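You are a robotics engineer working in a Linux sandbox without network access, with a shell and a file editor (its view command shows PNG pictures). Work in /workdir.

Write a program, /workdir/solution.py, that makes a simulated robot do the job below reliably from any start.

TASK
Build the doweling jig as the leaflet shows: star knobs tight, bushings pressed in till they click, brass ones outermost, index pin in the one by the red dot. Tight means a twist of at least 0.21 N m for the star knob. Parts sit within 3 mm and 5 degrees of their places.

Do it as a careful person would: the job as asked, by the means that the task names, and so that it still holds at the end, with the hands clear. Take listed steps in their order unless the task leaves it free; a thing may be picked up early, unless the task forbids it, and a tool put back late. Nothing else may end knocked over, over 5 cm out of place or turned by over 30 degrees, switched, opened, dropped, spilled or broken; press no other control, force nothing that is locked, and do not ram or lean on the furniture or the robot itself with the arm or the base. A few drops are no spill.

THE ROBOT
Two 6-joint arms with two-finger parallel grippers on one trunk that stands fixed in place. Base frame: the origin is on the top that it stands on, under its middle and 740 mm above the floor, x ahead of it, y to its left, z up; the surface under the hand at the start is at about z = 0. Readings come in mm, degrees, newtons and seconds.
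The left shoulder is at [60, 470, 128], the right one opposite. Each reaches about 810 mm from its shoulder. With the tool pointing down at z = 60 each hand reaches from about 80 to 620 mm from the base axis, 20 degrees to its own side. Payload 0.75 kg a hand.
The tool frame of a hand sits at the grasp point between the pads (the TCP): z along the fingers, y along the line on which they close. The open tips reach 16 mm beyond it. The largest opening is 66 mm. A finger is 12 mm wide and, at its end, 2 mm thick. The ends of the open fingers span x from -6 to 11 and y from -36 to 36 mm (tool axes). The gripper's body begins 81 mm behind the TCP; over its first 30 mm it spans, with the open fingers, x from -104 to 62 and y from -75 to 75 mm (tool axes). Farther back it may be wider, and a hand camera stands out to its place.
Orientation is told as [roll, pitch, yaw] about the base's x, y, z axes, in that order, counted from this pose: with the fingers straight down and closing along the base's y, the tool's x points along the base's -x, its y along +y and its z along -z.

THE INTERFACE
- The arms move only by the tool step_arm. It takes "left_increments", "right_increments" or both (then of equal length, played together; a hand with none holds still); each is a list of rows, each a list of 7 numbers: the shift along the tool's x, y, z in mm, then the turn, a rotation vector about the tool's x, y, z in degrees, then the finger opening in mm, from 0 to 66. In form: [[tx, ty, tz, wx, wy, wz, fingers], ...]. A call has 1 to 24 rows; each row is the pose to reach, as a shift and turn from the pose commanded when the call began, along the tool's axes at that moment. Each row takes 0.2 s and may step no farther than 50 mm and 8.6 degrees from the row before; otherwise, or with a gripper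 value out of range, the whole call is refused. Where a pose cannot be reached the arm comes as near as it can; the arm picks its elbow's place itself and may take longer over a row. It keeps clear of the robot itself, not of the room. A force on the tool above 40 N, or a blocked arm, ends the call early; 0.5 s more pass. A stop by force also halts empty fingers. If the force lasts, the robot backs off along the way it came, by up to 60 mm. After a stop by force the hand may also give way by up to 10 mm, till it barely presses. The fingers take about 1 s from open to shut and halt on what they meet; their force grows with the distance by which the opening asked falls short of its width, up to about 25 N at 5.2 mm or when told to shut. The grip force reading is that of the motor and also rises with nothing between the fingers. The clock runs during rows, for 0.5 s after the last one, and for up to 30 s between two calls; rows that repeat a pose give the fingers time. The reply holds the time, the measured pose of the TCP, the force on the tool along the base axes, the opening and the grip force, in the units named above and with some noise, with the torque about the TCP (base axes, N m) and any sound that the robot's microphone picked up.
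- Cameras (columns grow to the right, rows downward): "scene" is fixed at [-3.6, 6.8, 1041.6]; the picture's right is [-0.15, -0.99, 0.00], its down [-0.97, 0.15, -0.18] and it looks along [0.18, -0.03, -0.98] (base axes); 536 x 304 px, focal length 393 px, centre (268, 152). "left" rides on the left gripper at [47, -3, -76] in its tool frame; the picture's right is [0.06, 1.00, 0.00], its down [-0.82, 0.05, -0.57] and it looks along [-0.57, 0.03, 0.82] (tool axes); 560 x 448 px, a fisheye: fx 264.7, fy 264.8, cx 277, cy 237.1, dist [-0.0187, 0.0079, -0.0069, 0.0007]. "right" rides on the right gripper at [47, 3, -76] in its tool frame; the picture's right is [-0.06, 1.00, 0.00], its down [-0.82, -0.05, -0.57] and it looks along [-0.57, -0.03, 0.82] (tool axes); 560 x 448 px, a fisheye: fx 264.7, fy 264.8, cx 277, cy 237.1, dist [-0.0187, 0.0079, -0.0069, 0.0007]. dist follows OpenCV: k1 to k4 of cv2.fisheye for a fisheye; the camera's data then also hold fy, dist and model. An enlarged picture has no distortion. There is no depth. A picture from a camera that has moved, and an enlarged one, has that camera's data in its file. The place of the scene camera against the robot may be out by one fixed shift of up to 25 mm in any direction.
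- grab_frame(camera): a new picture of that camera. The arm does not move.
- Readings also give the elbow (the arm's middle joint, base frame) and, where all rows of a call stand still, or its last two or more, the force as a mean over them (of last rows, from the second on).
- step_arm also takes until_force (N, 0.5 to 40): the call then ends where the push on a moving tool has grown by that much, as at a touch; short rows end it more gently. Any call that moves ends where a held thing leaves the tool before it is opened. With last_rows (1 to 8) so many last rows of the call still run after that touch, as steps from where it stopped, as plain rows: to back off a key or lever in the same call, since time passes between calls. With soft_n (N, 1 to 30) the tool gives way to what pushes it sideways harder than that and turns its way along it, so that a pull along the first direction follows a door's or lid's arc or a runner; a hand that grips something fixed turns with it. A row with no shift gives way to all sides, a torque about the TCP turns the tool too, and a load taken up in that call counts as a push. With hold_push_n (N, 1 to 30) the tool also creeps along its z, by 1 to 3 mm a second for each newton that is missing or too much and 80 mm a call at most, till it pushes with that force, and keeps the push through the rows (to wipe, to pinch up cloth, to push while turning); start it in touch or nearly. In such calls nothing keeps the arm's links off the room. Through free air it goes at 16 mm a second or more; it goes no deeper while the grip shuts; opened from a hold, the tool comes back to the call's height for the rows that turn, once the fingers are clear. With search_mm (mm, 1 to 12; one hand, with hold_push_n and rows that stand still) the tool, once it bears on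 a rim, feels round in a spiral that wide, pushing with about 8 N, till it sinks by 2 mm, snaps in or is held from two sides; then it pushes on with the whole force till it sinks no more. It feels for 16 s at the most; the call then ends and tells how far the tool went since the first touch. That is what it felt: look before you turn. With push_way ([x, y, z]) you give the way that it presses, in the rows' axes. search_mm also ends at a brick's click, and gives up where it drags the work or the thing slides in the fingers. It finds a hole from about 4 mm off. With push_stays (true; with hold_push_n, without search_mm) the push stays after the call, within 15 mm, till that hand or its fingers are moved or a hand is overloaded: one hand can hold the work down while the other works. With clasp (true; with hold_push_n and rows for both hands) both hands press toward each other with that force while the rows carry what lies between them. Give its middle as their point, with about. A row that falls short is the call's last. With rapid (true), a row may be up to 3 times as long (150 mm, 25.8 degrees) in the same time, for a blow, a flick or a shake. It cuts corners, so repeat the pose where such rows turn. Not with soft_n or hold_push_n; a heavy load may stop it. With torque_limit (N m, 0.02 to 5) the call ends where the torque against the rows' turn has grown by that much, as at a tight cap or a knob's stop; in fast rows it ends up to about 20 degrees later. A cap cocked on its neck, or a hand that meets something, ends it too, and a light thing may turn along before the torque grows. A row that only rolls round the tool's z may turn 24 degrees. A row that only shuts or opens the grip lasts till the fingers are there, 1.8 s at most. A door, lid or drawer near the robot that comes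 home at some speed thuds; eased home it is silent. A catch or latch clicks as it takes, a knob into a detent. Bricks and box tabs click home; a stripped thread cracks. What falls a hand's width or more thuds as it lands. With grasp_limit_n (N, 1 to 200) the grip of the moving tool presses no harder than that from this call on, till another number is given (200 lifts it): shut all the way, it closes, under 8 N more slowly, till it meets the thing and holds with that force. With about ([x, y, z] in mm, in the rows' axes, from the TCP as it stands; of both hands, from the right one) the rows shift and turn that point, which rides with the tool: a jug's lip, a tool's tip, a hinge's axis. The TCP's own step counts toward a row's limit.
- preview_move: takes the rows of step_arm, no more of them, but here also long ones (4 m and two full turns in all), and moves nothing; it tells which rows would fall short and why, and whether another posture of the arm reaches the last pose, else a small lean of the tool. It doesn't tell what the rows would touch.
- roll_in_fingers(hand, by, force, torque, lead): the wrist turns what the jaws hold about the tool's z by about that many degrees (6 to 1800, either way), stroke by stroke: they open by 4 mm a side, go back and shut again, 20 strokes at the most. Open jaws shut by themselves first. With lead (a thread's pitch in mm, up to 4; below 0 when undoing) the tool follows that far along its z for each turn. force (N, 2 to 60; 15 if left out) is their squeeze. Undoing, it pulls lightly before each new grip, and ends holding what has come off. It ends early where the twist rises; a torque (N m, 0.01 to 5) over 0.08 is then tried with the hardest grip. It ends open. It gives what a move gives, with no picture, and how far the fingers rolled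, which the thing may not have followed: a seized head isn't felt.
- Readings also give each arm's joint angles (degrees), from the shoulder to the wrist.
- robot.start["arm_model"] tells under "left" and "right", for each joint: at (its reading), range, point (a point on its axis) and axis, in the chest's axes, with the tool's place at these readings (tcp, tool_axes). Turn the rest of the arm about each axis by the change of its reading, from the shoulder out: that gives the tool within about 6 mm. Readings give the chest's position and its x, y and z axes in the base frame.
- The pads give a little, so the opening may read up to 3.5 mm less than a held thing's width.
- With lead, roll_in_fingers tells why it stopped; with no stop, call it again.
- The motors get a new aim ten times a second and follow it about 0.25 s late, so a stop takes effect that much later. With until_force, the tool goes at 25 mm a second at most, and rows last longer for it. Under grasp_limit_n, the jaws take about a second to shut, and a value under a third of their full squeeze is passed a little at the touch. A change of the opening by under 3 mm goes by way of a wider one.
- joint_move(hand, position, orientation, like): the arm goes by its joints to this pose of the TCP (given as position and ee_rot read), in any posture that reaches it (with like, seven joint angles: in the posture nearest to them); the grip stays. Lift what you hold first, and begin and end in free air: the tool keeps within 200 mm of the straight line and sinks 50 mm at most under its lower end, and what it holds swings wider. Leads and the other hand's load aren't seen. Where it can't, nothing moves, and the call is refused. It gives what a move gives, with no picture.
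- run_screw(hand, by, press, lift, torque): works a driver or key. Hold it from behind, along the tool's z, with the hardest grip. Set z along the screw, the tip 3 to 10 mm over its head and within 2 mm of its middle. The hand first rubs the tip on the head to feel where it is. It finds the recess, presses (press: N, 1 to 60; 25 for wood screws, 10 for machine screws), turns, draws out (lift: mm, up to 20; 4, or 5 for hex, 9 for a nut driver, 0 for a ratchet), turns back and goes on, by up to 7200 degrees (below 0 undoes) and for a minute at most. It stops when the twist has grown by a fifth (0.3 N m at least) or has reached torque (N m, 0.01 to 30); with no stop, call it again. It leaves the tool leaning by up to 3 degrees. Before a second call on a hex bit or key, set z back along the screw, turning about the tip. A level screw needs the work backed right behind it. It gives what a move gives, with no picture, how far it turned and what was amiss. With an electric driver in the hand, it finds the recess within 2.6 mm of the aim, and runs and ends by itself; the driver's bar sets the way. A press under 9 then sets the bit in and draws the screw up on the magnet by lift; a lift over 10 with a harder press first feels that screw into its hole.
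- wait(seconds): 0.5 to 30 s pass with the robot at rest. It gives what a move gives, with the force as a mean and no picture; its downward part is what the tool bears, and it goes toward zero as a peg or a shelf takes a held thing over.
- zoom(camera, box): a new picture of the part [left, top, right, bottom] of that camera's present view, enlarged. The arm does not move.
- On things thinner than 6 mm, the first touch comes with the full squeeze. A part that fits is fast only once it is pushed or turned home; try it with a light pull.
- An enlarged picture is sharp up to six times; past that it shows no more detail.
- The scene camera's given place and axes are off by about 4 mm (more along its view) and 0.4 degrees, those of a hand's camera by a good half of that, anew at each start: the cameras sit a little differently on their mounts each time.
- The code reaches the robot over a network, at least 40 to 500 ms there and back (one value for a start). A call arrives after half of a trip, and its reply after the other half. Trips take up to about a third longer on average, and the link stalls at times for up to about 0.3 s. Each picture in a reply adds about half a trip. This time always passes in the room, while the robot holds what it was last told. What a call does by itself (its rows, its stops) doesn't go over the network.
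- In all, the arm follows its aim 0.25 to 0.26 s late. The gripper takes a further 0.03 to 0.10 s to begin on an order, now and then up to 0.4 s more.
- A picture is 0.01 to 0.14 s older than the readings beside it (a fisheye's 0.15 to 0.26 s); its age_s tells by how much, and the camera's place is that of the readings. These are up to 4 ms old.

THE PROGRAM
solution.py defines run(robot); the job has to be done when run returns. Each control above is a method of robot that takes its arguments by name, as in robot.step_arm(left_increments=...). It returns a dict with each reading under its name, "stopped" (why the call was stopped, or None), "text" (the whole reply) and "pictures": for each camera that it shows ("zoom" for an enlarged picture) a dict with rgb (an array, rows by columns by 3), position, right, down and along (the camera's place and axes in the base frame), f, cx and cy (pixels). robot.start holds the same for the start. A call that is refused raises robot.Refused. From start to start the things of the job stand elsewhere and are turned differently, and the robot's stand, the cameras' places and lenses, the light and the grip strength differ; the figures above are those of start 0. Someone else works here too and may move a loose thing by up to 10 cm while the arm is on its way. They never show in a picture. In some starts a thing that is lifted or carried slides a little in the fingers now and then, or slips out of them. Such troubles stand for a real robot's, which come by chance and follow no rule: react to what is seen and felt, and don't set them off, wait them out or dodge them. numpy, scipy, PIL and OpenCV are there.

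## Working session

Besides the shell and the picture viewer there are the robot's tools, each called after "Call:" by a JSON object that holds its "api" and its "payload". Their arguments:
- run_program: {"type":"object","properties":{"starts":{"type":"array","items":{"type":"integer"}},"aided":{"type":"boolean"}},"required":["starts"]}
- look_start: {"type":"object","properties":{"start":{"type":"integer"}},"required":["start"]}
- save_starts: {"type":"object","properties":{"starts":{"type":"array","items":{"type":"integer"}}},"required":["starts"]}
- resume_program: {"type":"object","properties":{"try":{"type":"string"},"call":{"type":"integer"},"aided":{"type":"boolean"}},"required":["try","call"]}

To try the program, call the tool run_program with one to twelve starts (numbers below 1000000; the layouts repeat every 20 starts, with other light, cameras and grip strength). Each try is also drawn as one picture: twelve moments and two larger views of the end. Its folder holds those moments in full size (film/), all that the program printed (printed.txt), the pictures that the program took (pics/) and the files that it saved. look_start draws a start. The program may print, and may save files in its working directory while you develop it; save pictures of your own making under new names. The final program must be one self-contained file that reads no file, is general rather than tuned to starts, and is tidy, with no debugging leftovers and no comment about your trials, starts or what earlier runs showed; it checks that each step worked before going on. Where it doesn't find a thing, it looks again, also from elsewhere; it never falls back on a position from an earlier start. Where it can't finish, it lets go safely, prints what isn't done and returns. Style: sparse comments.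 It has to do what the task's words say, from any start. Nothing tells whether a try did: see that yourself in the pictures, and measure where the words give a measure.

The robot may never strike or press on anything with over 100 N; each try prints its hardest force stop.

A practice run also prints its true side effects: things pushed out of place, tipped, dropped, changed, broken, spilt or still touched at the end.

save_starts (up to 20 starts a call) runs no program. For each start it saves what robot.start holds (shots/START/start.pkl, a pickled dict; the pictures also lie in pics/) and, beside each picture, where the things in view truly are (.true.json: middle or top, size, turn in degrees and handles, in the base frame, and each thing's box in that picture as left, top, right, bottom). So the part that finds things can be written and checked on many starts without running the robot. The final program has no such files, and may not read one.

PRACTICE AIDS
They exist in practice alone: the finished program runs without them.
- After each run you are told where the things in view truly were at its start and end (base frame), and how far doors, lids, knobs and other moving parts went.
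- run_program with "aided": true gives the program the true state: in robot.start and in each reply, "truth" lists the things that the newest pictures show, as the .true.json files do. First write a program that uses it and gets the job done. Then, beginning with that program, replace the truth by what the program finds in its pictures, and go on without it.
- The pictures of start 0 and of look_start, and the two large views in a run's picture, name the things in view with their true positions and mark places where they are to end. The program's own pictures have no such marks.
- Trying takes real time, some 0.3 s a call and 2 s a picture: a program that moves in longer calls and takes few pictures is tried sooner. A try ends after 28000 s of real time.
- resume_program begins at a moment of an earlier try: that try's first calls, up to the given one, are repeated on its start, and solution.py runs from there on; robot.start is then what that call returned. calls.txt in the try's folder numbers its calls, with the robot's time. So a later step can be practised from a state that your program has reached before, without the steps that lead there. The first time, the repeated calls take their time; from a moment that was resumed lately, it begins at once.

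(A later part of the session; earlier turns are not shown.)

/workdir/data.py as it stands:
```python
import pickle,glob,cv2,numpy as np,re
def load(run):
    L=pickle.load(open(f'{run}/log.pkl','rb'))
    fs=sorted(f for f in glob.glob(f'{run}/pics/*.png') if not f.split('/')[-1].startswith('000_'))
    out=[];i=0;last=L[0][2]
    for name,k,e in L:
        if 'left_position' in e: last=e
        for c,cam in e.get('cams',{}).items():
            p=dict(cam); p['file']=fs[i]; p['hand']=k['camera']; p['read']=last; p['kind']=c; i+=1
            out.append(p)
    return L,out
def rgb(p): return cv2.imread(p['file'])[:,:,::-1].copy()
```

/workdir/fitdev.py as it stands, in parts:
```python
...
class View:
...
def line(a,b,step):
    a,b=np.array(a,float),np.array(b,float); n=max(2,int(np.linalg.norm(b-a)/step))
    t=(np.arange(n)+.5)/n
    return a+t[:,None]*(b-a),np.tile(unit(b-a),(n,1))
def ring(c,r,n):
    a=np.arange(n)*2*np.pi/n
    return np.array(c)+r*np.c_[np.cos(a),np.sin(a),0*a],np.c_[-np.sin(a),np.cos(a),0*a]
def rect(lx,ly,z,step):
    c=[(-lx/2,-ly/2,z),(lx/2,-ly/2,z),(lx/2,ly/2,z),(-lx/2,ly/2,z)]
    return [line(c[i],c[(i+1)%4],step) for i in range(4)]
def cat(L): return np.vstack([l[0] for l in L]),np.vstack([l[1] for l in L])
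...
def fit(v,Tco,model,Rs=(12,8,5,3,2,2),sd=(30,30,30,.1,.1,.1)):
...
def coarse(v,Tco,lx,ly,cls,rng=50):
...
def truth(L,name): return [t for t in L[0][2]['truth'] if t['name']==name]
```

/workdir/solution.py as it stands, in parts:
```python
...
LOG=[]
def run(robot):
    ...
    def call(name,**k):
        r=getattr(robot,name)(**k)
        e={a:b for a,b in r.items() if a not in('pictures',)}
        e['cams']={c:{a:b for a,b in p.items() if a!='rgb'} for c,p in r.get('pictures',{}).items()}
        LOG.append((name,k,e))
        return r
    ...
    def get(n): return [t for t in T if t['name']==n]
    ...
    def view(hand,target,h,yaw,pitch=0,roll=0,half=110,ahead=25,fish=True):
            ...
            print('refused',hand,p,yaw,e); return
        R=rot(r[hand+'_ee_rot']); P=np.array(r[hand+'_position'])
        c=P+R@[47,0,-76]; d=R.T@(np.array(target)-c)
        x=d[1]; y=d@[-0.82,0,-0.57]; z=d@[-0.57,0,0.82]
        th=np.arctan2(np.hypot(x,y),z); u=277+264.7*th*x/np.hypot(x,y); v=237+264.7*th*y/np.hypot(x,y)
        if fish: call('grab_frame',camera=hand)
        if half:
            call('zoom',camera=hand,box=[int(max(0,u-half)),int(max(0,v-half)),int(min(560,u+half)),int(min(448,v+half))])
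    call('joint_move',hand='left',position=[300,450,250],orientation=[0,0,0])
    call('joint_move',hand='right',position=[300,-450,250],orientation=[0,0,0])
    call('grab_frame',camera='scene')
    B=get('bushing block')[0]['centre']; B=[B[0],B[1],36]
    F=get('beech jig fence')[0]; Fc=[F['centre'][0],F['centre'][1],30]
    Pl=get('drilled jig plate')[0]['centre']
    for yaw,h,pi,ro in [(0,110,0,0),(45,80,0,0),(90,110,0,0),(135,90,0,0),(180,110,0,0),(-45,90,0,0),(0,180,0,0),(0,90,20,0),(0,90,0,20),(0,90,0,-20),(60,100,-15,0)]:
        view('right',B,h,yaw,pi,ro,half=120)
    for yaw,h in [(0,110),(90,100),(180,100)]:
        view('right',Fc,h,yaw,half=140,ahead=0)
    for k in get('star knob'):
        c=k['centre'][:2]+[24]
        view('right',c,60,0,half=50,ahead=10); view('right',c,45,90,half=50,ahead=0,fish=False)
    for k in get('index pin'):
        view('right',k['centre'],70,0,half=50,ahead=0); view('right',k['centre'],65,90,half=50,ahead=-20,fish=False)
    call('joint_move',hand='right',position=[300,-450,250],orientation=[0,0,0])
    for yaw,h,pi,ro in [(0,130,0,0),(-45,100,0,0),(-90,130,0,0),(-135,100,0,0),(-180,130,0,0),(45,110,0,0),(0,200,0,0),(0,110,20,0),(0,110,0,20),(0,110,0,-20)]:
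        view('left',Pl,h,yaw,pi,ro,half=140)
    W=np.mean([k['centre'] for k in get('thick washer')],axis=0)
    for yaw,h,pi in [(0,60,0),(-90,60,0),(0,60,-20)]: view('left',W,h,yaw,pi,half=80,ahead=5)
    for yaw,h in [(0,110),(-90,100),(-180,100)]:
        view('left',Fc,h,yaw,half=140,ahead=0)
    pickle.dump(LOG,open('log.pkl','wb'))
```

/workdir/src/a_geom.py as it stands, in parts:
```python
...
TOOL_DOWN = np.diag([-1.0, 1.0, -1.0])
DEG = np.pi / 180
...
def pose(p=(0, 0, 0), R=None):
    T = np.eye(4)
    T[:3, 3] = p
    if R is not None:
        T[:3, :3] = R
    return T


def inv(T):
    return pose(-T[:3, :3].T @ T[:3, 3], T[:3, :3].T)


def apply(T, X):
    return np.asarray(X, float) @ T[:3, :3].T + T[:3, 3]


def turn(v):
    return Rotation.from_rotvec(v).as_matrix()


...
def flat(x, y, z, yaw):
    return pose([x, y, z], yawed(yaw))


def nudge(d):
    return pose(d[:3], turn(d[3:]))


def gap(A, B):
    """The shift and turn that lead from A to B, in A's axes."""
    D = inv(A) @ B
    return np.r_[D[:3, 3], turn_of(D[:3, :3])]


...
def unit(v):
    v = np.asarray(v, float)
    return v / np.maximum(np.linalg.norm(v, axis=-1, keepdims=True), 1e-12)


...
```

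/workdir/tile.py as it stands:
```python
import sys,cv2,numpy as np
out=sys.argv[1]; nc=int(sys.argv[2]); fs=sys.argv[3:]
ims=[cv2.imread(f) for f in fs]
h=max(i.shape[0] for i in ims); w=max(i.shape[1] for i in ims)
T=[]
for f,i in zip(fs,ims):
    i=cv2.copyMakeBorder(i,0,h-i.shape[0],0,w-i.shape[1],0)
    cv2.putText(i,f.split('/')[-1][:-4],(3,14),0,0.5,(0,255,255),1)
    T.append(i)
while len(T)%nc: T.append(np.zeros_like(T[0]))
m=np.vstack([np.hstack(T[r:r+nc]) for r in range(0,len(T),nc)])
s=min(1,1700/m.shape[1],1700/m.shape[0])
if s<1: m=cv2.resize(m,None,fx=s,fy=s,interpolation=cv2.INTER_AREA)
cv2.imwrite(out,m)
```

View /workdir/view/a.png

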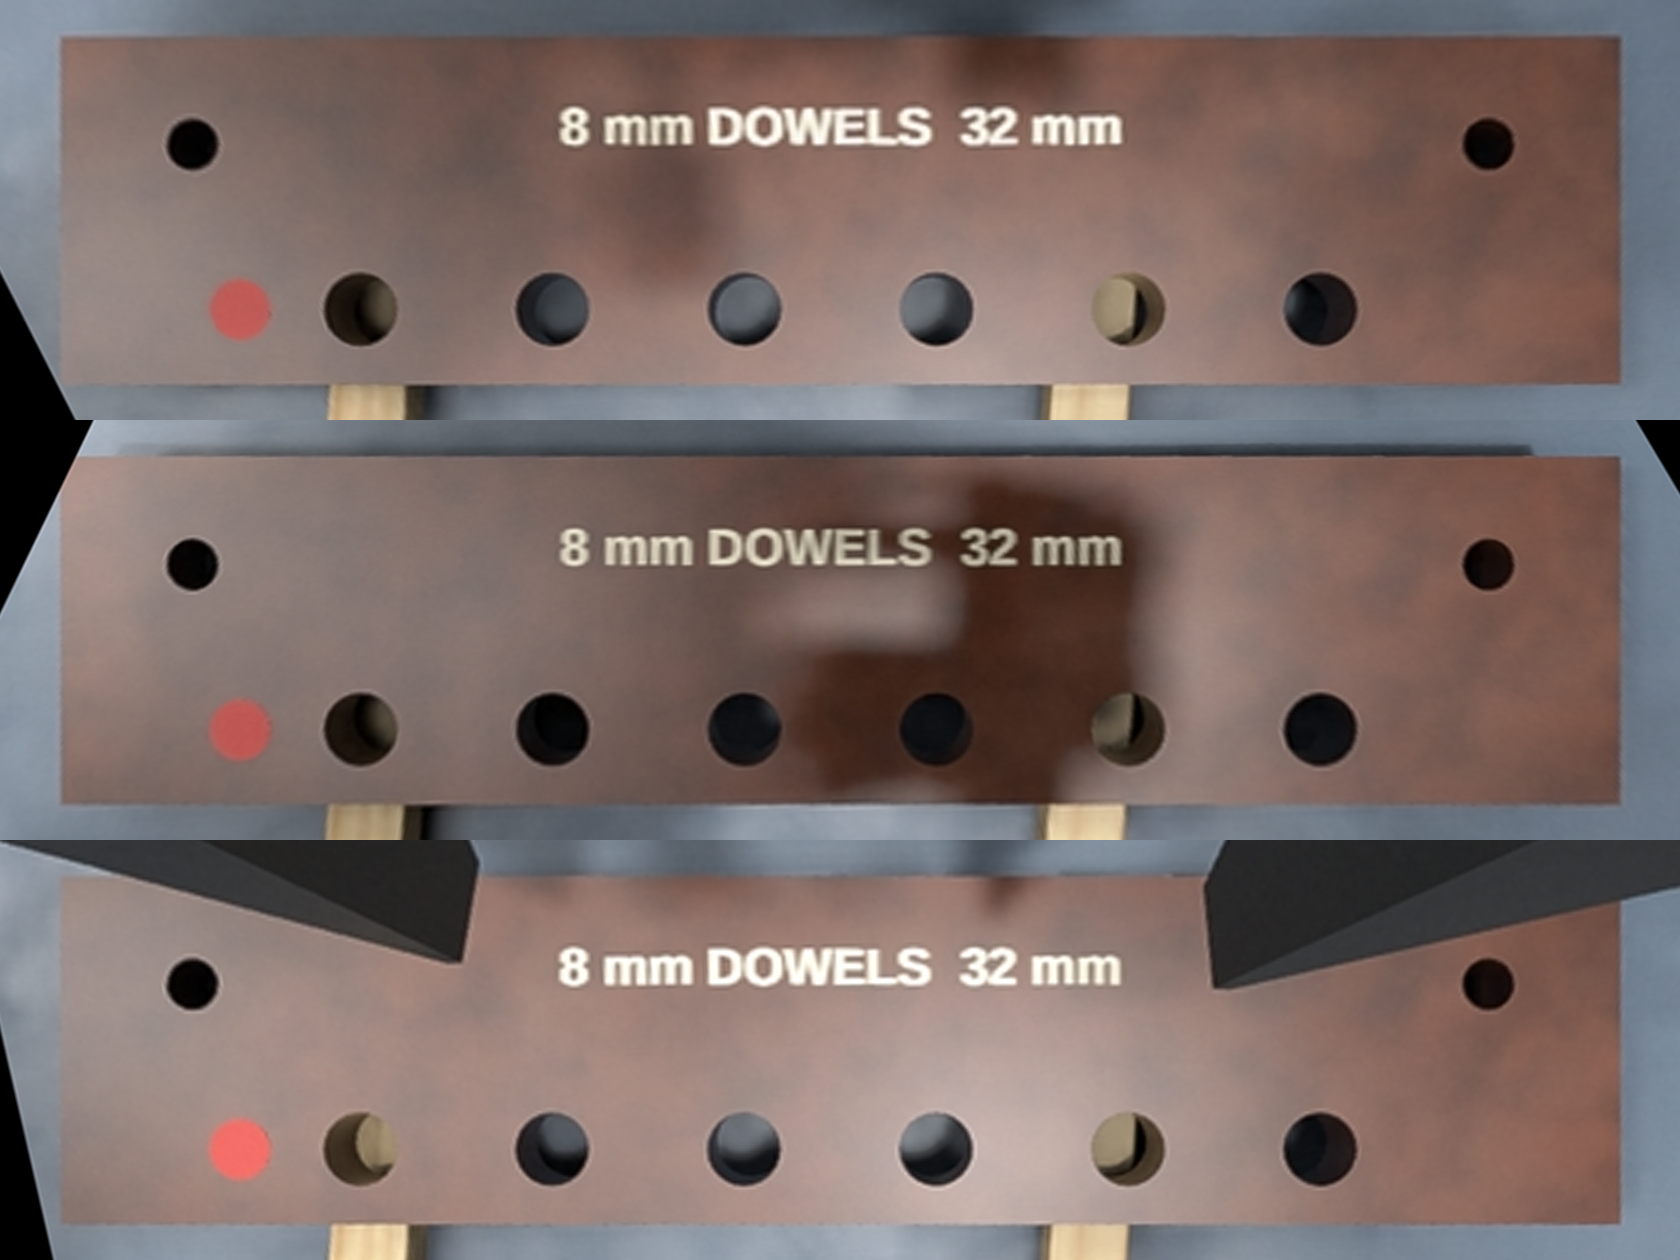

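```bash
cd /workdir; cat >> fitdev.py <<'E'
def boxedges(T,lx,ly,h,step=4,c=(0,0,0)):
    cam=inv(T)[:3,3]-c; L=rect(lx,ly,0,step)
    vis=[cam[1]<-ly/2,cam[0]>lx/2,cam[1]>ly/2,cam[0]<-lx/2]
    B=rect(lx,ly,-h,step); cs=[(-lx/2,-ly/2),(lx/2,-ly/2),(lx/2,ly/2),(-lx/2,ly/2)]
    for i in range(4):
        if vis[i]: L.append(B[i])
        if vis[i] or vis[i-1]: L.append(line((*cs[i],0),(*cs[i],-h),step))
    return [(a+c,b) for a,b in L]
def platem(T): return cat(boxedges(T,260,58,12)+[ring((x,11,0),4.3,16) for x in(-108,108)]+[ring((x,-16.5,0),6.1,16) for x in(-80,-48,-16,16,48,80)])
def blockm(T): return cat(boxedges(T,200,100,36))
def fencem(T): return cat(boxedges(T,260,36,30))
E
cat > pnp_all.py <<'E'
from fitdev import *
import pickle,sys
res={}
for s in (0,2,11,12):
    L,P=load(f'runs/004_start{s}')
    b=truth(L,'bushing block')[0]; t=truth(L,'drilled jig plate')[0]
    Tb=flat(*b['centre'][:2],36,b['yaw']); Tp=flat(*t['centre'][:2],t['centre'][2]+6,t['yaw'])
    R=[p for p in P if p['hand']=='right'][:22]; Lf=[p for p in P if p['hand']=='left'][:20]
    for p in R+Lf:
        v=View(p)
        if p['hand']=='right':
            Tco=inv(v.read)@Tb; Tc=coarse(v,Tco,200,100,woodcls); Tf,H,q,rms=fit(v,Tc,blockm)
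        else:
            Tco=inv(v.read)@Tp; Tc=coarse(v,Tco,260,58,platecls); Tf,H,q,rms=fit(v,Tc,lambda T:cat(rect(260,58,0,4)),Rs=(12,8,5)); Tf,H,q,rms=fit(v,Tf,platem,Rs=(5,3,2,2))
        p['Tco']=Tf;p['H']=H;p['q']=q;p['rms']=rms; p['Tread']=v.read
        if s==12 or s==0: print(s,p['file'][-13:],'%.2f %.2f'%(q,rms),np.round(gap(Tco,Tf)/[1,1,1,DEG,DEG,DEG],2))
    res[s]=(R,Lf,Tb,Tp)
pickle.dump(res,open('pnp.pkl','wb'))
E
python3 pnp_all.py
```

```text
0 005_right.png 0.45 0.14 [  6.16  14.8  -12.13 -13.9  -12.12  -7.52]
0 /006_zoom.png 0.95 0.07 [ 7.76  3.84 -0.2  -0.18 -1.59 -1.43]
0 008_right.png 0.54 0.10 [ 21.52   6.91 -11.03   4.07   5.65   1.83]
0 /009_zoom.png 0.60 0.04 [ 7.01  3.42  0.35 -0.28 -1.59 -1.32]
0 012_right.png 0.59 0.10 [-7.82  4.37  0.43 -0.01 -1.55 -1.31]
0 /013_zoom.png 0.63 0.07 [-0.86  4.04  0.33 -0.04 -1.69 -1.38]
0 015_right.png 0.77 0.11 [ 8.62  3.94  0.04 -0.14 -1.72 -1.37]
0 /016_zoom.png 0.63 0.07 [ 8.65  3.92  0.12 -0.1  -1.76 -1.34]
0 019_right.png 1.00 0.12 [ 9.96  4.75  0.28 -0.07 -1.49 -1.4 ]
0 /020_zoom.png 0.91 0.06 [10.    4.71 -0.32 -0.05 -1.82 -1.44]
0 022_right.png 0.83 0.10 [ 7.93  3.74 -0.9  -0.38 -1.59 -1.45]
0 /023_zoom.png 0.72 0.06 [ 7.79  3.93 -0.7  -0.2  -1.68 -1.35]
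0 026_right.png 0.48 0.14 [ 11.77  14.71 -16.77 -15.47 -11.81  -6.58]
0 /027_zoom.png 1.00 0.07 [ 9.65  3.83 -0.02 -0.05 -1.72 -1.65]
0 029_right.png 0.85 0.15 [ 7.34  1.31  0.87 -0.53 -1.92 -1.08]
0 /030_zoom.png 0.71 0.07 [ 7.61  1.7   0.89 -0.71 -2.06 -1.  ]
0 033_right.png 0.31 0.17 [ 14.     4.51 -10.79   8.77   3.25   4.56]
0 /034_zoom.png 0.89 0.08 [ 5.34 -0.33 -1.57 -1.29 -1.02 -0.86]
0 036_right.png 0.40 0.15 [  5.28  16.95  -9.59  -7.24 -10.88  -7.11]
0 /037_zoom.png 0.68 0.06 [ 7.24  6.93  1.89  0.74 -1.68 -1.41]
0 040_right.png 0.49 0.10 [22.06  2.15 -0.85 -0.59 -1.32 -1.18]
0 /041_zoom.png 0.53 0.07 [-22.86   2.22  -3.48   2.91  -1.44  -1.19]
0 /074_left.png 0.81 0.17 [-13.29   0.22   1.17   2.67   5.35   1.23]
0 /075_zoom.png 0.73 0.14 [-13.2    0.2    1.63   2.44   5.41   1.18]
0 /077_left.png 0.73 0.18 [-9.99  1.33 -0.29  3.73  5.13  1.4 ]
0 /078_zoom.png 0.66 0.16 [-10.01   1.36   0.37   3.46   5.23   1.41]
0 /081_left.png 0.79 0.16 [-10.5   -0.08  -0.64   6.     5.25   1.11]
0 /082_zoom.png 0.93 0.15 [-10.59  -0.22   0.06   5.87   5.16   1.2 ]
0 /084_left.png 0.71 0.19 [-9.19 -1.06  0.18  5.85  4.89  1.45]
0 /085_zoom.png 0.81 0.19 [-9.19 -1.18  0.47  5.94  4.95  1.46]
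0 /088_left.png 0.59 0.18 [-16.06  -4.06   8.04   5.87   4.82   1.05]
0 /089_zoom.png 0.98 0.20 [-12.07  -2.96   1.6    5.7    5.02   1.15]
0 /091_left.png 0.66 0.15 [-12.23  -1.78   2.07   4.95   5.43   1.5 ]
0 /092_zoom.png 0.78 0.13 [-12.41  -1.2    2.53   5.14   5.3    1.28]
0 /095_left.png 0.86 0.17 [-16.99  -1.21   1.6    2.37   5.56   0.46]
0 /096_zoom.png 0.83 0.17 [-16.87  -1.94   1.6    5.73   5.55   0.45]
0 /098_left.png 0.87 0.18 [-11.43  -1.34   0.26   5.43   5.17   1.53]
0 /099_zoom.png 0.45 0.17 [-15.72  -1.91   4.47   2.19   3.25   1.33]
0 /102_left.png 0.79 0.16 [-12.76   4.21  -2.7    6.42   5.76   0.83]
0 /103_zoom.png 0.97 0.16 [-12.86   4.39  -2.29   6.29   5.73   0.77]
0 /105_left.png 0.68 0.17 [-6.99 -2.73  3.53  0.62  4.33  2.43]
0 /106_zoom.png 0.63 0.15 [-6.66 -2.64  3.81  0.42  4.44  2.35]
12 005_right.png 1.00 0.09 [-16.74  -1.48  -0.49   2.1    4.11   0.78]
12 /006_zoom.png 0.84 0.06 [-16.82  -1.61  -0.52   2.16   4.08   0.82]
12 008_right.png 0.85 0.08 [-15.26  -2.57  -2.09   2.06   4.25   0.67]
12 /009_zoom.png 0.76 0.05 [-15.22  -2.5   -2.07   1.85   4.16   0.62]
12 012_right.png 0.88 0.13 [-17.32  -2.31  -1.52   1.17   4.2    0.76]
12 /013_zoom.png 0.73 0.05 [-17.47  -2.41  -1.74   1.63   4.38   0.74]
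12 015_right.png 0.78 0.11 [-17.25  -2.75  -1.49   1.52   4.24   0.59]
12 /016_zoom.png 0.47 0.09 [-18.08  -1.09  -7.39  -0.59   0.03  -0.27]
12 018_right.png 0.95 0.08 [-19.6   -2.37   0.33   1.66   4.27   0.79]
12 /019_zoom.png 0.81 0.06 [-19.61  -2.37   0.37   1.51   4.28   0.76]
12 022_right.png 0.71 0.07 [-15.72  -1.97   0.84   2.07   4.     0.56]
12 /023_zoom.png 0.65 0.05 [-15.76  -1.92   0.81   2.33   3.94   0.63]
12 025_right.png 1.00 0.07 [-22.21   0.07   1.08   2.11   4.22   1.97]
12 /026_zoom.png 1.00 0.07 [-21.8    0.32  -0.13   2.19   4.12   1.39]
12 028_right.png 0.83 0.09 [-15.79  -1.15  -4.53   2.31   4.47   0.09]
12 /029_zoom.png 0.67 0.05 [-15.79   0.12  -3.26   2.63   4.53  -0.06]
12 032_right.png 0.90 0.09 [-9.52  4.6   2.06  3.66  3.02 -0.86]
12 /033_zoom.png 0.69 0.05 [-9.65  4.81  2.7   3.63  2.9  -0.86]
12 035_right.png 0.81 0.10 [-15.49  -7.52  -5.41   0.53   4.43   1.32]
12 /036_zoom.png 0.99 0.09 [-15.99  -8.03  -5.18   0.44   4.59   1.33]
12 038_right.png 0.74 0.13 [-13.16   1.41   1.53   2.94   3.81   0.27]
12 /039_zoom.png 0.62 0.04 [-13.22   1.03   1.64   2.73   3.55   0.12]
12 /071_left.png 0.97 0.17 [-5.18 -1.26  1.13 -0.59  1.37 -1.92]
12 /072_zoom.png 1.00 0.13 [-5.48 -1.52  1.57 -0.32  1.3  -1.98]
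12 /074_left.png 0.81 0.16 [-5.7   0.08  1.33 -0.29  1.42 -2.11]
12 /075_zoom.png 0.82 0.14 [-5.81  0.28  2.13 -0.16  1.38 -1.99]
12 /078_left.png 0.72 0.17 [-5.31  1.39  2.04  0.56  1.4  -2.09]
12 /079_zoom.png 0.85 0.13 [-5.03  1.78  2.35 -0.17  1.35 -1.98]
12 /081_left.png 0.71 0.17 [-3.27  1.91  1.85  2.42  0.96 -2.  ]
12 /082_zoom.png 0.78 0.13 [-3.    2.34  1.96  0.17  1.27 -2.06]
12 /084_left.png 0.97 0.19 [-1.9   1.21  1.71  0.52  1.1  -2.03]
12 /085_zoom.png 0.99 0.15 [-1.89  1.09  1.8  -0.2   1.22 -1.99]
12 /088_left.png 0.86 0.17 [-3.69 -2.51  0.88 -0.56  1.27 -1.96]
12 /089_zoom.png 0.92 0.14 [-3.68 -2.68  1.25 -0.54  1.22 -2.03]
12 /091_left.png 0.98 0.16 [-6.95 -2.35  1.85 -0.69  1.43 -1.76]
12 /092_zoom.png 1.00 0.13 [-7.   -2.09  2.07 -0.28  1.33 -1.8 ]
12 /094_left.png 0.87 0.19 [-3.88 -1.67  2.2  -0.52  0.81 -1.97]
12 /095_zoom.png 0.88 0.16 [-4.44 -1.19  2.84 -0.42  0.84 -2.02]
12 /098_left.png 0.97 0.17 [-5.44 -0.05  2.88 -0.19  1.68 -1.76]
12 /099_zoom.png 0.93 0.15 [-4.48 -0.81  3.2  -0.39  1.36 -1.77]
12 /101_left.png 0.99 0.17 [-4.13 -2.55  0.37 -0.46  1.05 -2.19]
12 /102_zoom.png 1.00 0.14 [-4.65 -2.4   0.51 -0.    1.03 -2.25]
```

```bash
cd /workdir; cat > kin.py <<'E'
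from fitdev import *
class Chain:
    def __init__(s,m,chest):
        k=[0,1,3,4,5,6]; s.k=k
        s.q0=np.array(m['at'])[k]*DEG; s.pt=np.array(m['point'])[k]+chest; s.ax=unit(np.array(m['axis'])[k])
        U,_,Vt=np.linalg.svd(np.array(m['tool_axes']).T); s.T0=pose(np.array(m['tcp'])+chest,U@Vt)
    def frames(s,q):
        T=np.eye(4); P=[];A=[]
        for p,a,d in zip(s.pt,s.ax,q-s.q0):
            P.append(apply(T,p));A.append(T[:3,:3]@a)
            R=turn(a*d); T=T@pose(p-R@p,R)
        return T@s.T0,np.array(P),np.array(A)
    def fk(s,q): return s.frames(q)[0]
def readT(r,h): return pose(r[h+'_position'],Rotation.from_euler('xyz',r[h+'_ee_rot'],degrees=True).as_matrix()@TOOL_DOWN)
def readq(r,h): return np.array(r[h+'_joint angles'])[[0,1,3,4,5,6]]*DEG
E
python3 - <<'E'
from kin import *
np.set_printoptions(suppress=True,linewidth=200,precision=2)
for s in (0,12):
    L,P=load(f'runs/004_start{s}')
    st=L[0][2]
    for h in('left','right'):
        C=Chain(st['arm_model'][h],np.array([0,0,128.]))
        E=np.array([gap(C.fk(readq(e,h)),readT(e,h))/[1,1,1,DEG,DEG,DEG] for n,k,e in L if 'left_position' in e])
        print(s,h,E.mean(0),E.std(0),abs(E).max(0))
        M=np.array([gap(pose([47,0,-76]),inv(readT(p['read'],h))@pose(p['position'],np.column_stack([p['right'],p['down'],p['along']])))/[1,1,1,DEG,DEG,DEG] for p in P if p['hand']==h])
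        print('   mount',M.mean(0),M.std(0))
        q=C.q0.copy(); q[:]=0; T,Pt,A=C.frames(q); print(np.round(Pt,1).tolist(),np.round(A,3).tolist(),np.round(T[:3],2).tolist())
E
```

```text
0 left [-0.15 -0.03  0.04  0.02 -0.   -0.  ] [0.24 0.18 0.18 0.05 0.05 0.05] [0.55 0.53 0.45 0.12 0.15 0.09]
   mount [  0.02  -3.18   0.4  -28.09 -26.45  83.6 ] [0.57 0.4  0.32 0.1  0.09 0.14]
[[60.0, 470.0, 80.0], [60.0, 470.0, 128.0], [119.5, 470.0, 428.1], [119.5, 469.9, 628.0], [119.5, 470.0, 728.0], [119.5, 470.0, 832.7]] [[0.0, 0.0, -1.0], [-0.0, 1.0, 0.0], [-0.0, 1.0, -0.0], [-0.0, -0.0, -1.0], [-0.0, 1.0, 0.0], [-0.0, -0.0, -1.0]] [[1.0, 0.0, -0.0, 119.41], [-0.0, 1.0, 0.0, 469.99], [0.0, -0.0, 1.0, 927.72]]
0 right [-0.03 -0.06 -0.01  0.03  0.   -0.  ] [0.21 0.17 0.23 0.04 0.06 0.05] [0.47 0.36 0.55 0.08 0.16 0.11]
   mount [  0.01   2.71   0.82 -26.84 -28.52  90.14] [0.26 0.19 1.24 0.23 0.16 0.11]
[[60.0, -470.0, 80.0], [60.0, -470.0, 128.0], [119.6, -470.0, 428.0], [119.6, -470.0, 628.0], [119.5, -470.0, 728.0], [119.5, -470.0, 832.8]] [[0.0, 0.0, 1.0], [0.0, 1.0, 0.0], [0.0, 1.0, 0.0], [-0.0, 0.0, 1.0], [-0.0, 1.0, -0.0], [0.0, -0.0, 1.0]] [[1.0, -0.0, -0.0, 119.41], [0.0, 1.0, -0.0, -470.01], [0.0, 0.0, 1.0, 927.8]]
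12 left [-0.07 -0.03 -0.04 -0.   -0.   -0.02] [0.16 0.2  0.26 0.05 0.05 0.05] [0.41 0.42 0.61 0.13 0.12 0.12]
   mount [  0.1   -3.29   0.32 -28.06 -26.41  83.59] [0.62 0.46 0.36 0.1  0.07 0.06]
[[60.0, 470.0, 80.0], [60.0, 470.0, 128.0], [119.6, 470.0, 428.0], [119.5, 470.0, 628.0], [119.6, 469.9, 728.0], [119.5, 470.0, 832.9]] [[0.0, 0.0, -1.0], [0.0, 1.0, 0.0], [0.0, 1.0, 0.0], [-0.0, 0.0, -1.0], [0.0, 1.0, 0.0], [-0.0, -0.0, -1.0]] [[1.0, 0.0, -0.0, 119.5], [-0.0, 1.0, -0.0, 470.03], [0.0, 0.0, 1.0, 927.77]]
12 right [ 0.04 -0.08  0.06  0.02  0.02 -0.02] [0.22 0.23 0.24 0.05 0.06 0.04] [0.51 0.51 0.61 0.12 0.16 0.14]
   mount [  0.02   2.72   0.44 -26.86 -28.48  90.11] [0.41 0.23 0.41 0.17 0.14 0.13]
[[60.0, -470.0, 80.0], [60.0, -470.0, 128.0], [119.5, -470.0, 428.1], [119.5, -470.0, 628.0], [119.5, -470.0, 728.0], [119.5, -470.0, 832.9]] [[0.0, 0.0, 1.0], [-0.0, 1.0, 0.0], [-0.0, 1.0, 0.0], [-0.0, -0.0, 1.0], [-0.0, 1.0, 0.0], [-0.0, 0.0, 1.0]] [[1.0, -0.0, -0.0, 119.37], [0.0, 1.0, -0.0, -469.97], [0.0, 0.0, 1.0, 927.87]]
```

```bash
cd /workdir; cat >> kin.py <<'E'
def jacob(C,q):
    T,P,A=C.frames(q); R=T[:3,:3]
    return T,np.vstack([(np.cross(A,T[:3,3]-P)@R).T,(A@R).T])
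def ik(C,T,q):
    q=q.copy()
    for _ in range(6):
        Tq,J=jacob(C,q); q+=np.linalg.solve(J,gap(Tq,T))
    return q
MOUNT={'left':pose([47.05,-3.2,-75.6],turn(np.array([-28.07,-26.43,83.6])*DEG)),'right':pose([47.0,2.7,-75.55],turn(np.array([-26.85,-28.5,90.12])*DEG))}
def gravity(C,q):
    T,P,A=C.frames(q)
    ms=[(1,0.8,P[1]*.35+P[2]*.65),(2,.35,P[2]*.5+P[3]*.5),(3,.45,P[3]*.4+P[4]*.6),(5,.9,apply(T,[-12,0,-115]))]
    return np.array([sum(m*9.81e-3*A[j]@np.cross(c-P[j],[0,0,-1]) for i,m,c in ms if i>=j) for j in range(6)])
E
cat > calib1.py <<'E'
from kin import *
from scipy.optimize import least_squares
np.set_printoptions(suppress=True,linewidth=200,precision=2)
res=pickle.load(open('pnp.pkl','rb'))
for s,(R,Lf,Tb,Tp) in res.items():
    L,P=load(f'runs/004_start{s}'); st=L[0][2]
    for h,ps,To in(('right',R,Tb),('left',Lf,Tp)):
        C=Chain(st['arm_model'][h],np.array([0,0,128.]))
        ps=[p for p in ps if p['q']>.6]
        for p in ps:
            p['qq']=ik(C,p['Tread']@inv(MOUNT[h]),readq(p['read'],h)); p['g']=gravity(C,p['qq'])
            cov=np.linalg.inv(p['H']+np.eye(6)*1e-4)*4+np.diag([.2,.2,.2,.05*DEG,.05*DEG,.05*DEG])**2
            p['W']=np.linalg.cholesky(np.linalg.inv(cov)).T
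        for mode in (0,1):
            def rs(x,raw=False):
                o=To@nudge(x[:6]); out=[]
                for p in ps:
                    T=C.fk(p['qq']+x[6:12]+x[18:24]*p['g']*mode)@MOUNT[h]@nudge(x[12:18])
                    e=gap(p['Tco'],inv(T)@o); out.append(e if raw else p['W']@e)
                if raw: return np.array(out)
                fl=np.array([.4,.4,.1,.02*DEG,.02*DEG,.4*DEG]) if h=='right' else np.array([.4,.4,.4,10*DEG,10*DEG,.4*DEG])
                return np.r_[np.concatenate(out),x[:6]/fl,x[6:12]/(3*DEG),x[12:18]/np.array([2,2,2,.25*DEG,.25*DEG,.25*DEG]),x[18:]/(np.array([1,.5,.5,3,3,3])*DEG)]
            r=least_squares(rs,np.zeros(24),loss='soft_l1',x_scale='jac'); x=r.x
            E=rs(x,True)/[1,1,1,DEG,DEG,DEG]
            print(s,h,mode,len(ps),'cost %.0f'%r.cost,'off',x[6:12]/DEG,'mnt',x[12:18]/[1,1,1,DEG,DEG,DEG],'c',x[18:]/DEG,'res',np.median(abs(E),0)*1.48)
E
python3 calib1.py
```

```text
0 right 0 13 cost 27 off [ 0.38  0.15 -0.03  1.17 -1.45 -1.64] mnt [-0.08  0.56 -0.77  0.08 -0.11 -0.08] c [0. 0. 0. 0. 0. 0.] res [0.1  0.25 0.26 0.17 0.06 0.04]
0 right 1 13 cost 16 off [ 0.63 -1.22  0.15  1.18 -1.34 -1.68] mnt [-0.02  0.67 -0.4  -0.05 -0.12 -0.1 ] c [0.   0.2  0.11 0.97 0.23 1.07] res [0.28 0.18 0.13 0.13 0.13 0.05]
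0 left 0 18 cost 73 off [ 0.75  0.48 -0.63 -2.86  2.23 -0.07] mnt [-1.23  0.3   2.33 -0.17  0.14  0.11] c [0. 0. 0. 0. 0. 0.] res [0.18 0.35 0.36 0.82 0.09 0.06]
0 left 1 18 cost 63 off [ 0.63  1.92 -1.56 -2.89  2.07  0.05] mnt [-1.43 -0.04  2.42 -0.07  0.18  0.14] c [-0.   -0.2   0.08 -0.6  -0.57 -2.24] res [0.18 0.41 0.28 0.88 0.06 0.06]
2 right 0 15 cost 30 off [ 2.45 -0.05  0.42 -3.92 -2.92  1.77] mnt [ 0.39 -0.2   0.54  0.08 -0.08 -0.05] c [0. 0. 0. 0. 0. 0.] res [0.31 0.19 0.19 0.29 0.09 0.04]
2 right 1 15 cost 25 off [ 2.68 -0.82  0.53 -3.93 -2.89  1.86] mnt [ 0.47 -0.6   1.14 -0.03 -0.11 -0.06] c [-0.    0.08  0.06  0.64  0.12 -1.32] res [0.23 0.19 0.25 0.17 0.08 0.03]
2 left 0 20 cost 46 off [ 0.34 -0.05  0.32 -0.14 -1.99  2.97] mnt [ 0.88 -0.33  2.2   0.12 -0.15 -0.14] c [0. 0. 0. 0. 0. 0.] res [0.26 0.23 0.27 0.11 0.1  0.03]
2 left 1 20 cost 41 off [ 0.52 -0.81  0.76 -0.18 -1.98  2.95] mnt [ 0.93  0.03  1.75  0.11 -0.15 -0.14] c [-0.    0.09 -0.02  0.14 -0.25 -0.25] res [0.27 0.25 0.28 0.17 0.07 0.04]
11 right 0 21 cost 32 off [ 1.21  0.55 -0.43 -3.7   1.34 -1.96] mnt [-1.01  0.22  0.5  -0.02 -0.03 -0.02] c [0. 0. 0. 0. 0. 0.] res [0.31 0.12 0.25 0.12 0.11 0.03]
11 right 1 21 cost 24 off [ 1.09  1.93 -1.06 -3.72  1.41 -1.92] mnt [-0.94  0.37  0.04  0.05 -0.04 -0.03] c [-0.   -0.13 -0.02 -0.49 -0.25  0.9 ] res [0.4  0.15 0.22 0.13 0.11 0.03]
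11 left 0 17 cost 59 off [ 1.62  0.49 -0.34 -3.34 -1.03 -1.15] mnt [ 0.21 -0.07  5.32 -0.17  0.03  0.03] c [0. 0. 0. 0. 0. 0.] res [0.21 0.16 0.38 0.65 0.12 0.05]
11 left 1 17 cost 55 off [ 1.83  0.12 -0.05 -3.39 -0.9  -1.17] mnt [ 0.18  0.47  4.75 -0.17  0.04  0.04] c [-0.    0.08 -0.03  0.25 -0.23  1.64] res [0.2  0.21 0.31 0.6  0.11 0.05]
12 right 0 21 cost 78 off [ 0.87 -0.01  0.12 -2.62  3.78  2.51] mnt [ 0.12  0.9  -0.27  0.01  0.05  0.05] c [0. 0. 0. 0. 0. 0.] res [0.22 0.15 0.28 0.13 0.11 0.04]
12 right 1 21 cost 69 off [ 0.48  1.47 -0.86 -2.67  3.86  2.46] mnt [ 0.2   0.65 -0.27  0.04  0.05  0.05] c [ 0.   -0.16  0.04 -0.35 -0.08 -0.43] res [0.42 0.21 0.22 0.21 0.17 0.03]
12 left 0 20 cost 40 off [-0.22 -0.05  0.17  0.8  -0.78  1.2 ] mnt [-0.75  0.3   1.42 -0.08 -0.06 -0.04] c [0. 0. 0. 0. 0. 0.] res [0.29 0.26 0.28 0.2  0.06 0.05]
12 left 1 20 cost 36 off [-0.16 -0.27  0.21  0.79 -0.75  1.2 ] mnt [-0.76  0.06  1.65 -0.14 -0.06 -0.04] c [ 0.    0.02  0.01  0.37 -0.12 -0.69] res [0.21 0.29 0.31 0.22 0.04 0.04]
```

```bash
cd /workdir; python3 - <<'E'
s=open('solution.py').read()
i=s.index("    call('joint_move',hand='left',position=[300,450,250]")
s=s[:i]+'''    call('joint_move',hand='left',position=[300,450,250],orientation=[0,0,0])
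    call('joint_move',hand='right',position=[300,-420,150],orientation=[0,-30,0])
    for w in (66,50,34,24,16,0):
        call('step_arm',right_increments=[[0,0,0,0,0,0,w]]*3)
        call('wait',seconds=0.5)
        call('zoom',camera='right',box=[177,130,377,330])
        call('wait',seconds=0.5)
        if w in (66,16): call('grab_frame',camera='right')
    call('step_arm',right_increments=[[0,0,0,0,0,0,30]]*3)
    call('joint_move',hand='right',position=[260,-100,200],orientation=[0,0,0])
    call('joint_move',hand='left',position=[260,110,200],orientation=[0,-50,-90])
    call('grab_frame',camera='left'); call('zoom',camera='left',box=[180,100,380,300])
    call('joint_move',hand='right',position=[260,-100,200],orientation=[0,0,90])
    call('grab_frame',camera='left'); call('zoom',camera='left',box=[180,100,380,300])
    call('grab_frame',camera='scene')
    call('joint_move',hand='left',position=[300,450,250],orientation=[0,0,0])
    call('step_arm',right_increments=[[0,0,0,0,0,0,66]]*3)
    B=get('bushing block')[0]['centre']; B=[B[0],B[1],36]
    for yaw,h,pi,ro in [(0,110,0,0),(90,110,0,0),(180,110,0,0)]:
        view('right',B,h,yaw,pi,ro,half=120)
    k=get('brass drill bushing')[1]['centre']
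    view('right',k,50,0,0,half=45,ahead=20,fish=False)
    view('right',k,40,0,-40,half=45,ahead=-50,fish=False)
    call('joint_move',hand='right',position=[200,-300,150],orientation=[0,0,0])
    k=get('star knob')[0]['centre']
    view('right',k,80,0,0,half=55,ahead=30,fish=False)
    view('right',k,45,60,-45,half=55,ahead=-70,fish=False)
    call('joint_move',hand='right',position=[300,-400,150],orientation=[0,0,0])
    k=get('index pin')[0]['centre']
    view('right',k,60,60,-40,half=60,ahead=-70,fish=False)
    call('joint_move',hand='right',position=[300,-450,250],orientation=[0,0,0])
    Pl=get('drilled jig plate')[0]['centre']
    for yaw,h,pi,ro in [(0,130,0,0),(-90,130,0,0),(-180,130,0,0)]:
        view('left',Pl,h,yaw,pi,ro,half=140)
    k=get('thick washer')[0]['centre']
    view('left',k,50,0,0,half=50,ahead=20,fish=False)
    view('left',k,40,0,-45,half=50,ahead=-70,fish=False)
    call('joint_move',hand='left',position=[200,300,150],orientation=[0,0,0])
    F=get('beech jig fence')[0]; a=np.radians(F['yaw']); d=np.array([np.cos(a),np.sin(a),0]); d*=np.sign(d[1])
    k=np.array(F['centre'][:2]+[35])+108*d
    view('left',k,70,0,0,half=60,ahead=30,fish=False)
    view('left',k,50,0,-40,half=60,ahead=-70,fish=False)
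    call('joint_move',hand='left',position=[300,100,230],orientation=[0,0,-90])
    call('grab_frame',camera='left')
    pickle.dump(LOG,open('log.pkl','wb'))
'''
open('solution.py','w').write(s)
E
```

```text
(no output)
```

Call:
{"api": "run_program", "payload": {"starts": [12], "aided": true}}

```text
start 12: the program ran to its end; ended at 87 s after 80 calls; force stops 0; side effects: none; picture: runs/005_start12/film.png
truly, at the start (base frame, mm): beech jig fence middle [246.0, 57.0, 26.0], turned -87.0 degrees; drilled jig plate middle [357.0, 307.0, 16.0], turned -86.0 degrees; index pin middle [407.0, -295.0, 24.0], turned 108.0 degrees; thick washer middle [240.0, 305.0, 24.0], turned -90.0 degrees; thick washer middle [240.0, 255.0, 24.0], turned -90.0 degrees; brass drill bushing middle [323.0, -181.0, 35.0], turned -81.0 degrees; steel drill bushing middle [272.0, -189.0, 35.0], turned -81.0 degrees; steel drill bushing middle [294.0, -337.0, 35.0], turned -81.0 degrees; steel drill bushing middle [331.0, -231.0, 35.0], turned -81.0 degrees; steel drill bushing middle [287.0, -288.0, 35.0], turned -81.0 degrees; brass drill bushing middle [279.0, -238.0, 35.0], turned -81.0 degrees; star knob middle [202.0, -248.0, 12.0], turned 129.0 degrees; star knob middle [127.0, -293.0, 12.0], turned 125.0 degrees; bushing block middle [309.0, -259.0, 18.0], turned -81.0 degrees; leaflet middle [578.0, 45.0, 133.0], turned -101.0 degrees
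truly, at the end (base frame, mm): beech jig fence middle [246.0, 57.0, 26.0], turned -87.0 degrees; drilled jig plate middle [357.0, 307.0, 16.0], turned -86.0 degrees; index pin middle [407.0, -295.0, 24.0], turned 108.0 degrees; thick washer middle [240.0, 305.0, 24.0], turned -90.0 degrees; thick washer middle [240.0, 255.0, 24.0], turned -90.0 degrees; brass drill bushing middle [323.0, -181.0, 35.0], turned -81.0 degrees; steel drill bushing middle [272.0, -189.0, 35.0], turned -81.0 degrees; steel drill bushing middle [294.0, -337.0, 35.0], turned -81.0 degrees; steel drill bushing middle [330.0, -231.0, 35.0], turned -81.0 degrees; steel drill bushing middle [287.0, -288.0, 35.0], turned -81.0 degrees; brass drill bushing middle [278.0, -239.0, 35.0], turned -81.0 degrees; star knob middle [202.0, -248.0, 12.0], turned 129.0 degrees; star knob middle [127.0, -293.0, 12.0], turned 125.0 degrees; bushing block middle [308.0, -259.0, 18.0], turned -81.0 degrees; leaflet middle [578.0, 45.0, 133.0], turned -101.0 degrees
refused right [ 167.         -308.62177826   57.        ] 60 it found no way there; nothing moved
```

```bash
cd /workdir; python3 - <<'E'
from kin import *
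import subprocess
np.set_printoptions(suppress=True,linewidth=200,precision=2)
L,P=load('runs/005_start12')
print([p['file'][-13:-4] for p in P])
fs=[p['file'] for p in P]
subprocess.run(['python3','tile.py','view/a.png','4']+fs[:13])
subprocess.run(['python3','tile.py','view/b.png','3']+fs[19:24]+fs[30:34])
for p in P[:8]:
    h='right'; print(p['read']['right_gripper_width'],gap(MOUNT[h],inv(readT(p['read'],h))@View(p).read)/[1,1,1,DEG,DEG,DEG])
E
```

```text
['/006_zoom', '008_right', '/012_zoom', '/016_zoom', '/021_zoom', '/026_zoom', '028_right', '/032_zoom', '/038_left', '/039_zoom', '/041_left', '/042_zoom', '043_scene', '048_right', '/049_zoom', '051_right', '/052_zoom', '055_right', '/056_zoom', '/058_zoom', '/061_zoom', '/064_zoom', '/069_zoom', '/073_left', '/074_zoom', '/076_left', '/077_zoom', '/080_left', '/081_zoom', '/083_zoom', '/086_zoom', '/089_zoom', '/092_zoom', '/094_left']
66.1 [-0.03  0.21 -0.29  0.09  0.01 -0.  ]
66.1 [-0.04 -0.1  -0.24  0.1   0.    0.09]
50.0 [-0.04 -0.19 -0.2   0.07 -0.04  0.06]
34.0 [-0.08  0.29 -0.02  0.11  0.03  0.06]
23.9 [ 0.08  0.18  0.03  0.03 -0.04  0.03]
16.0 [-0.09  0.17 -0.1   0.07  0.03  0.09]
16.0 [-0.1   0.13 -0.19  0.07  0.03  0.08]
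0.0 [-0.15  0.39 -0.05  0.1   0.05  0.04]
```

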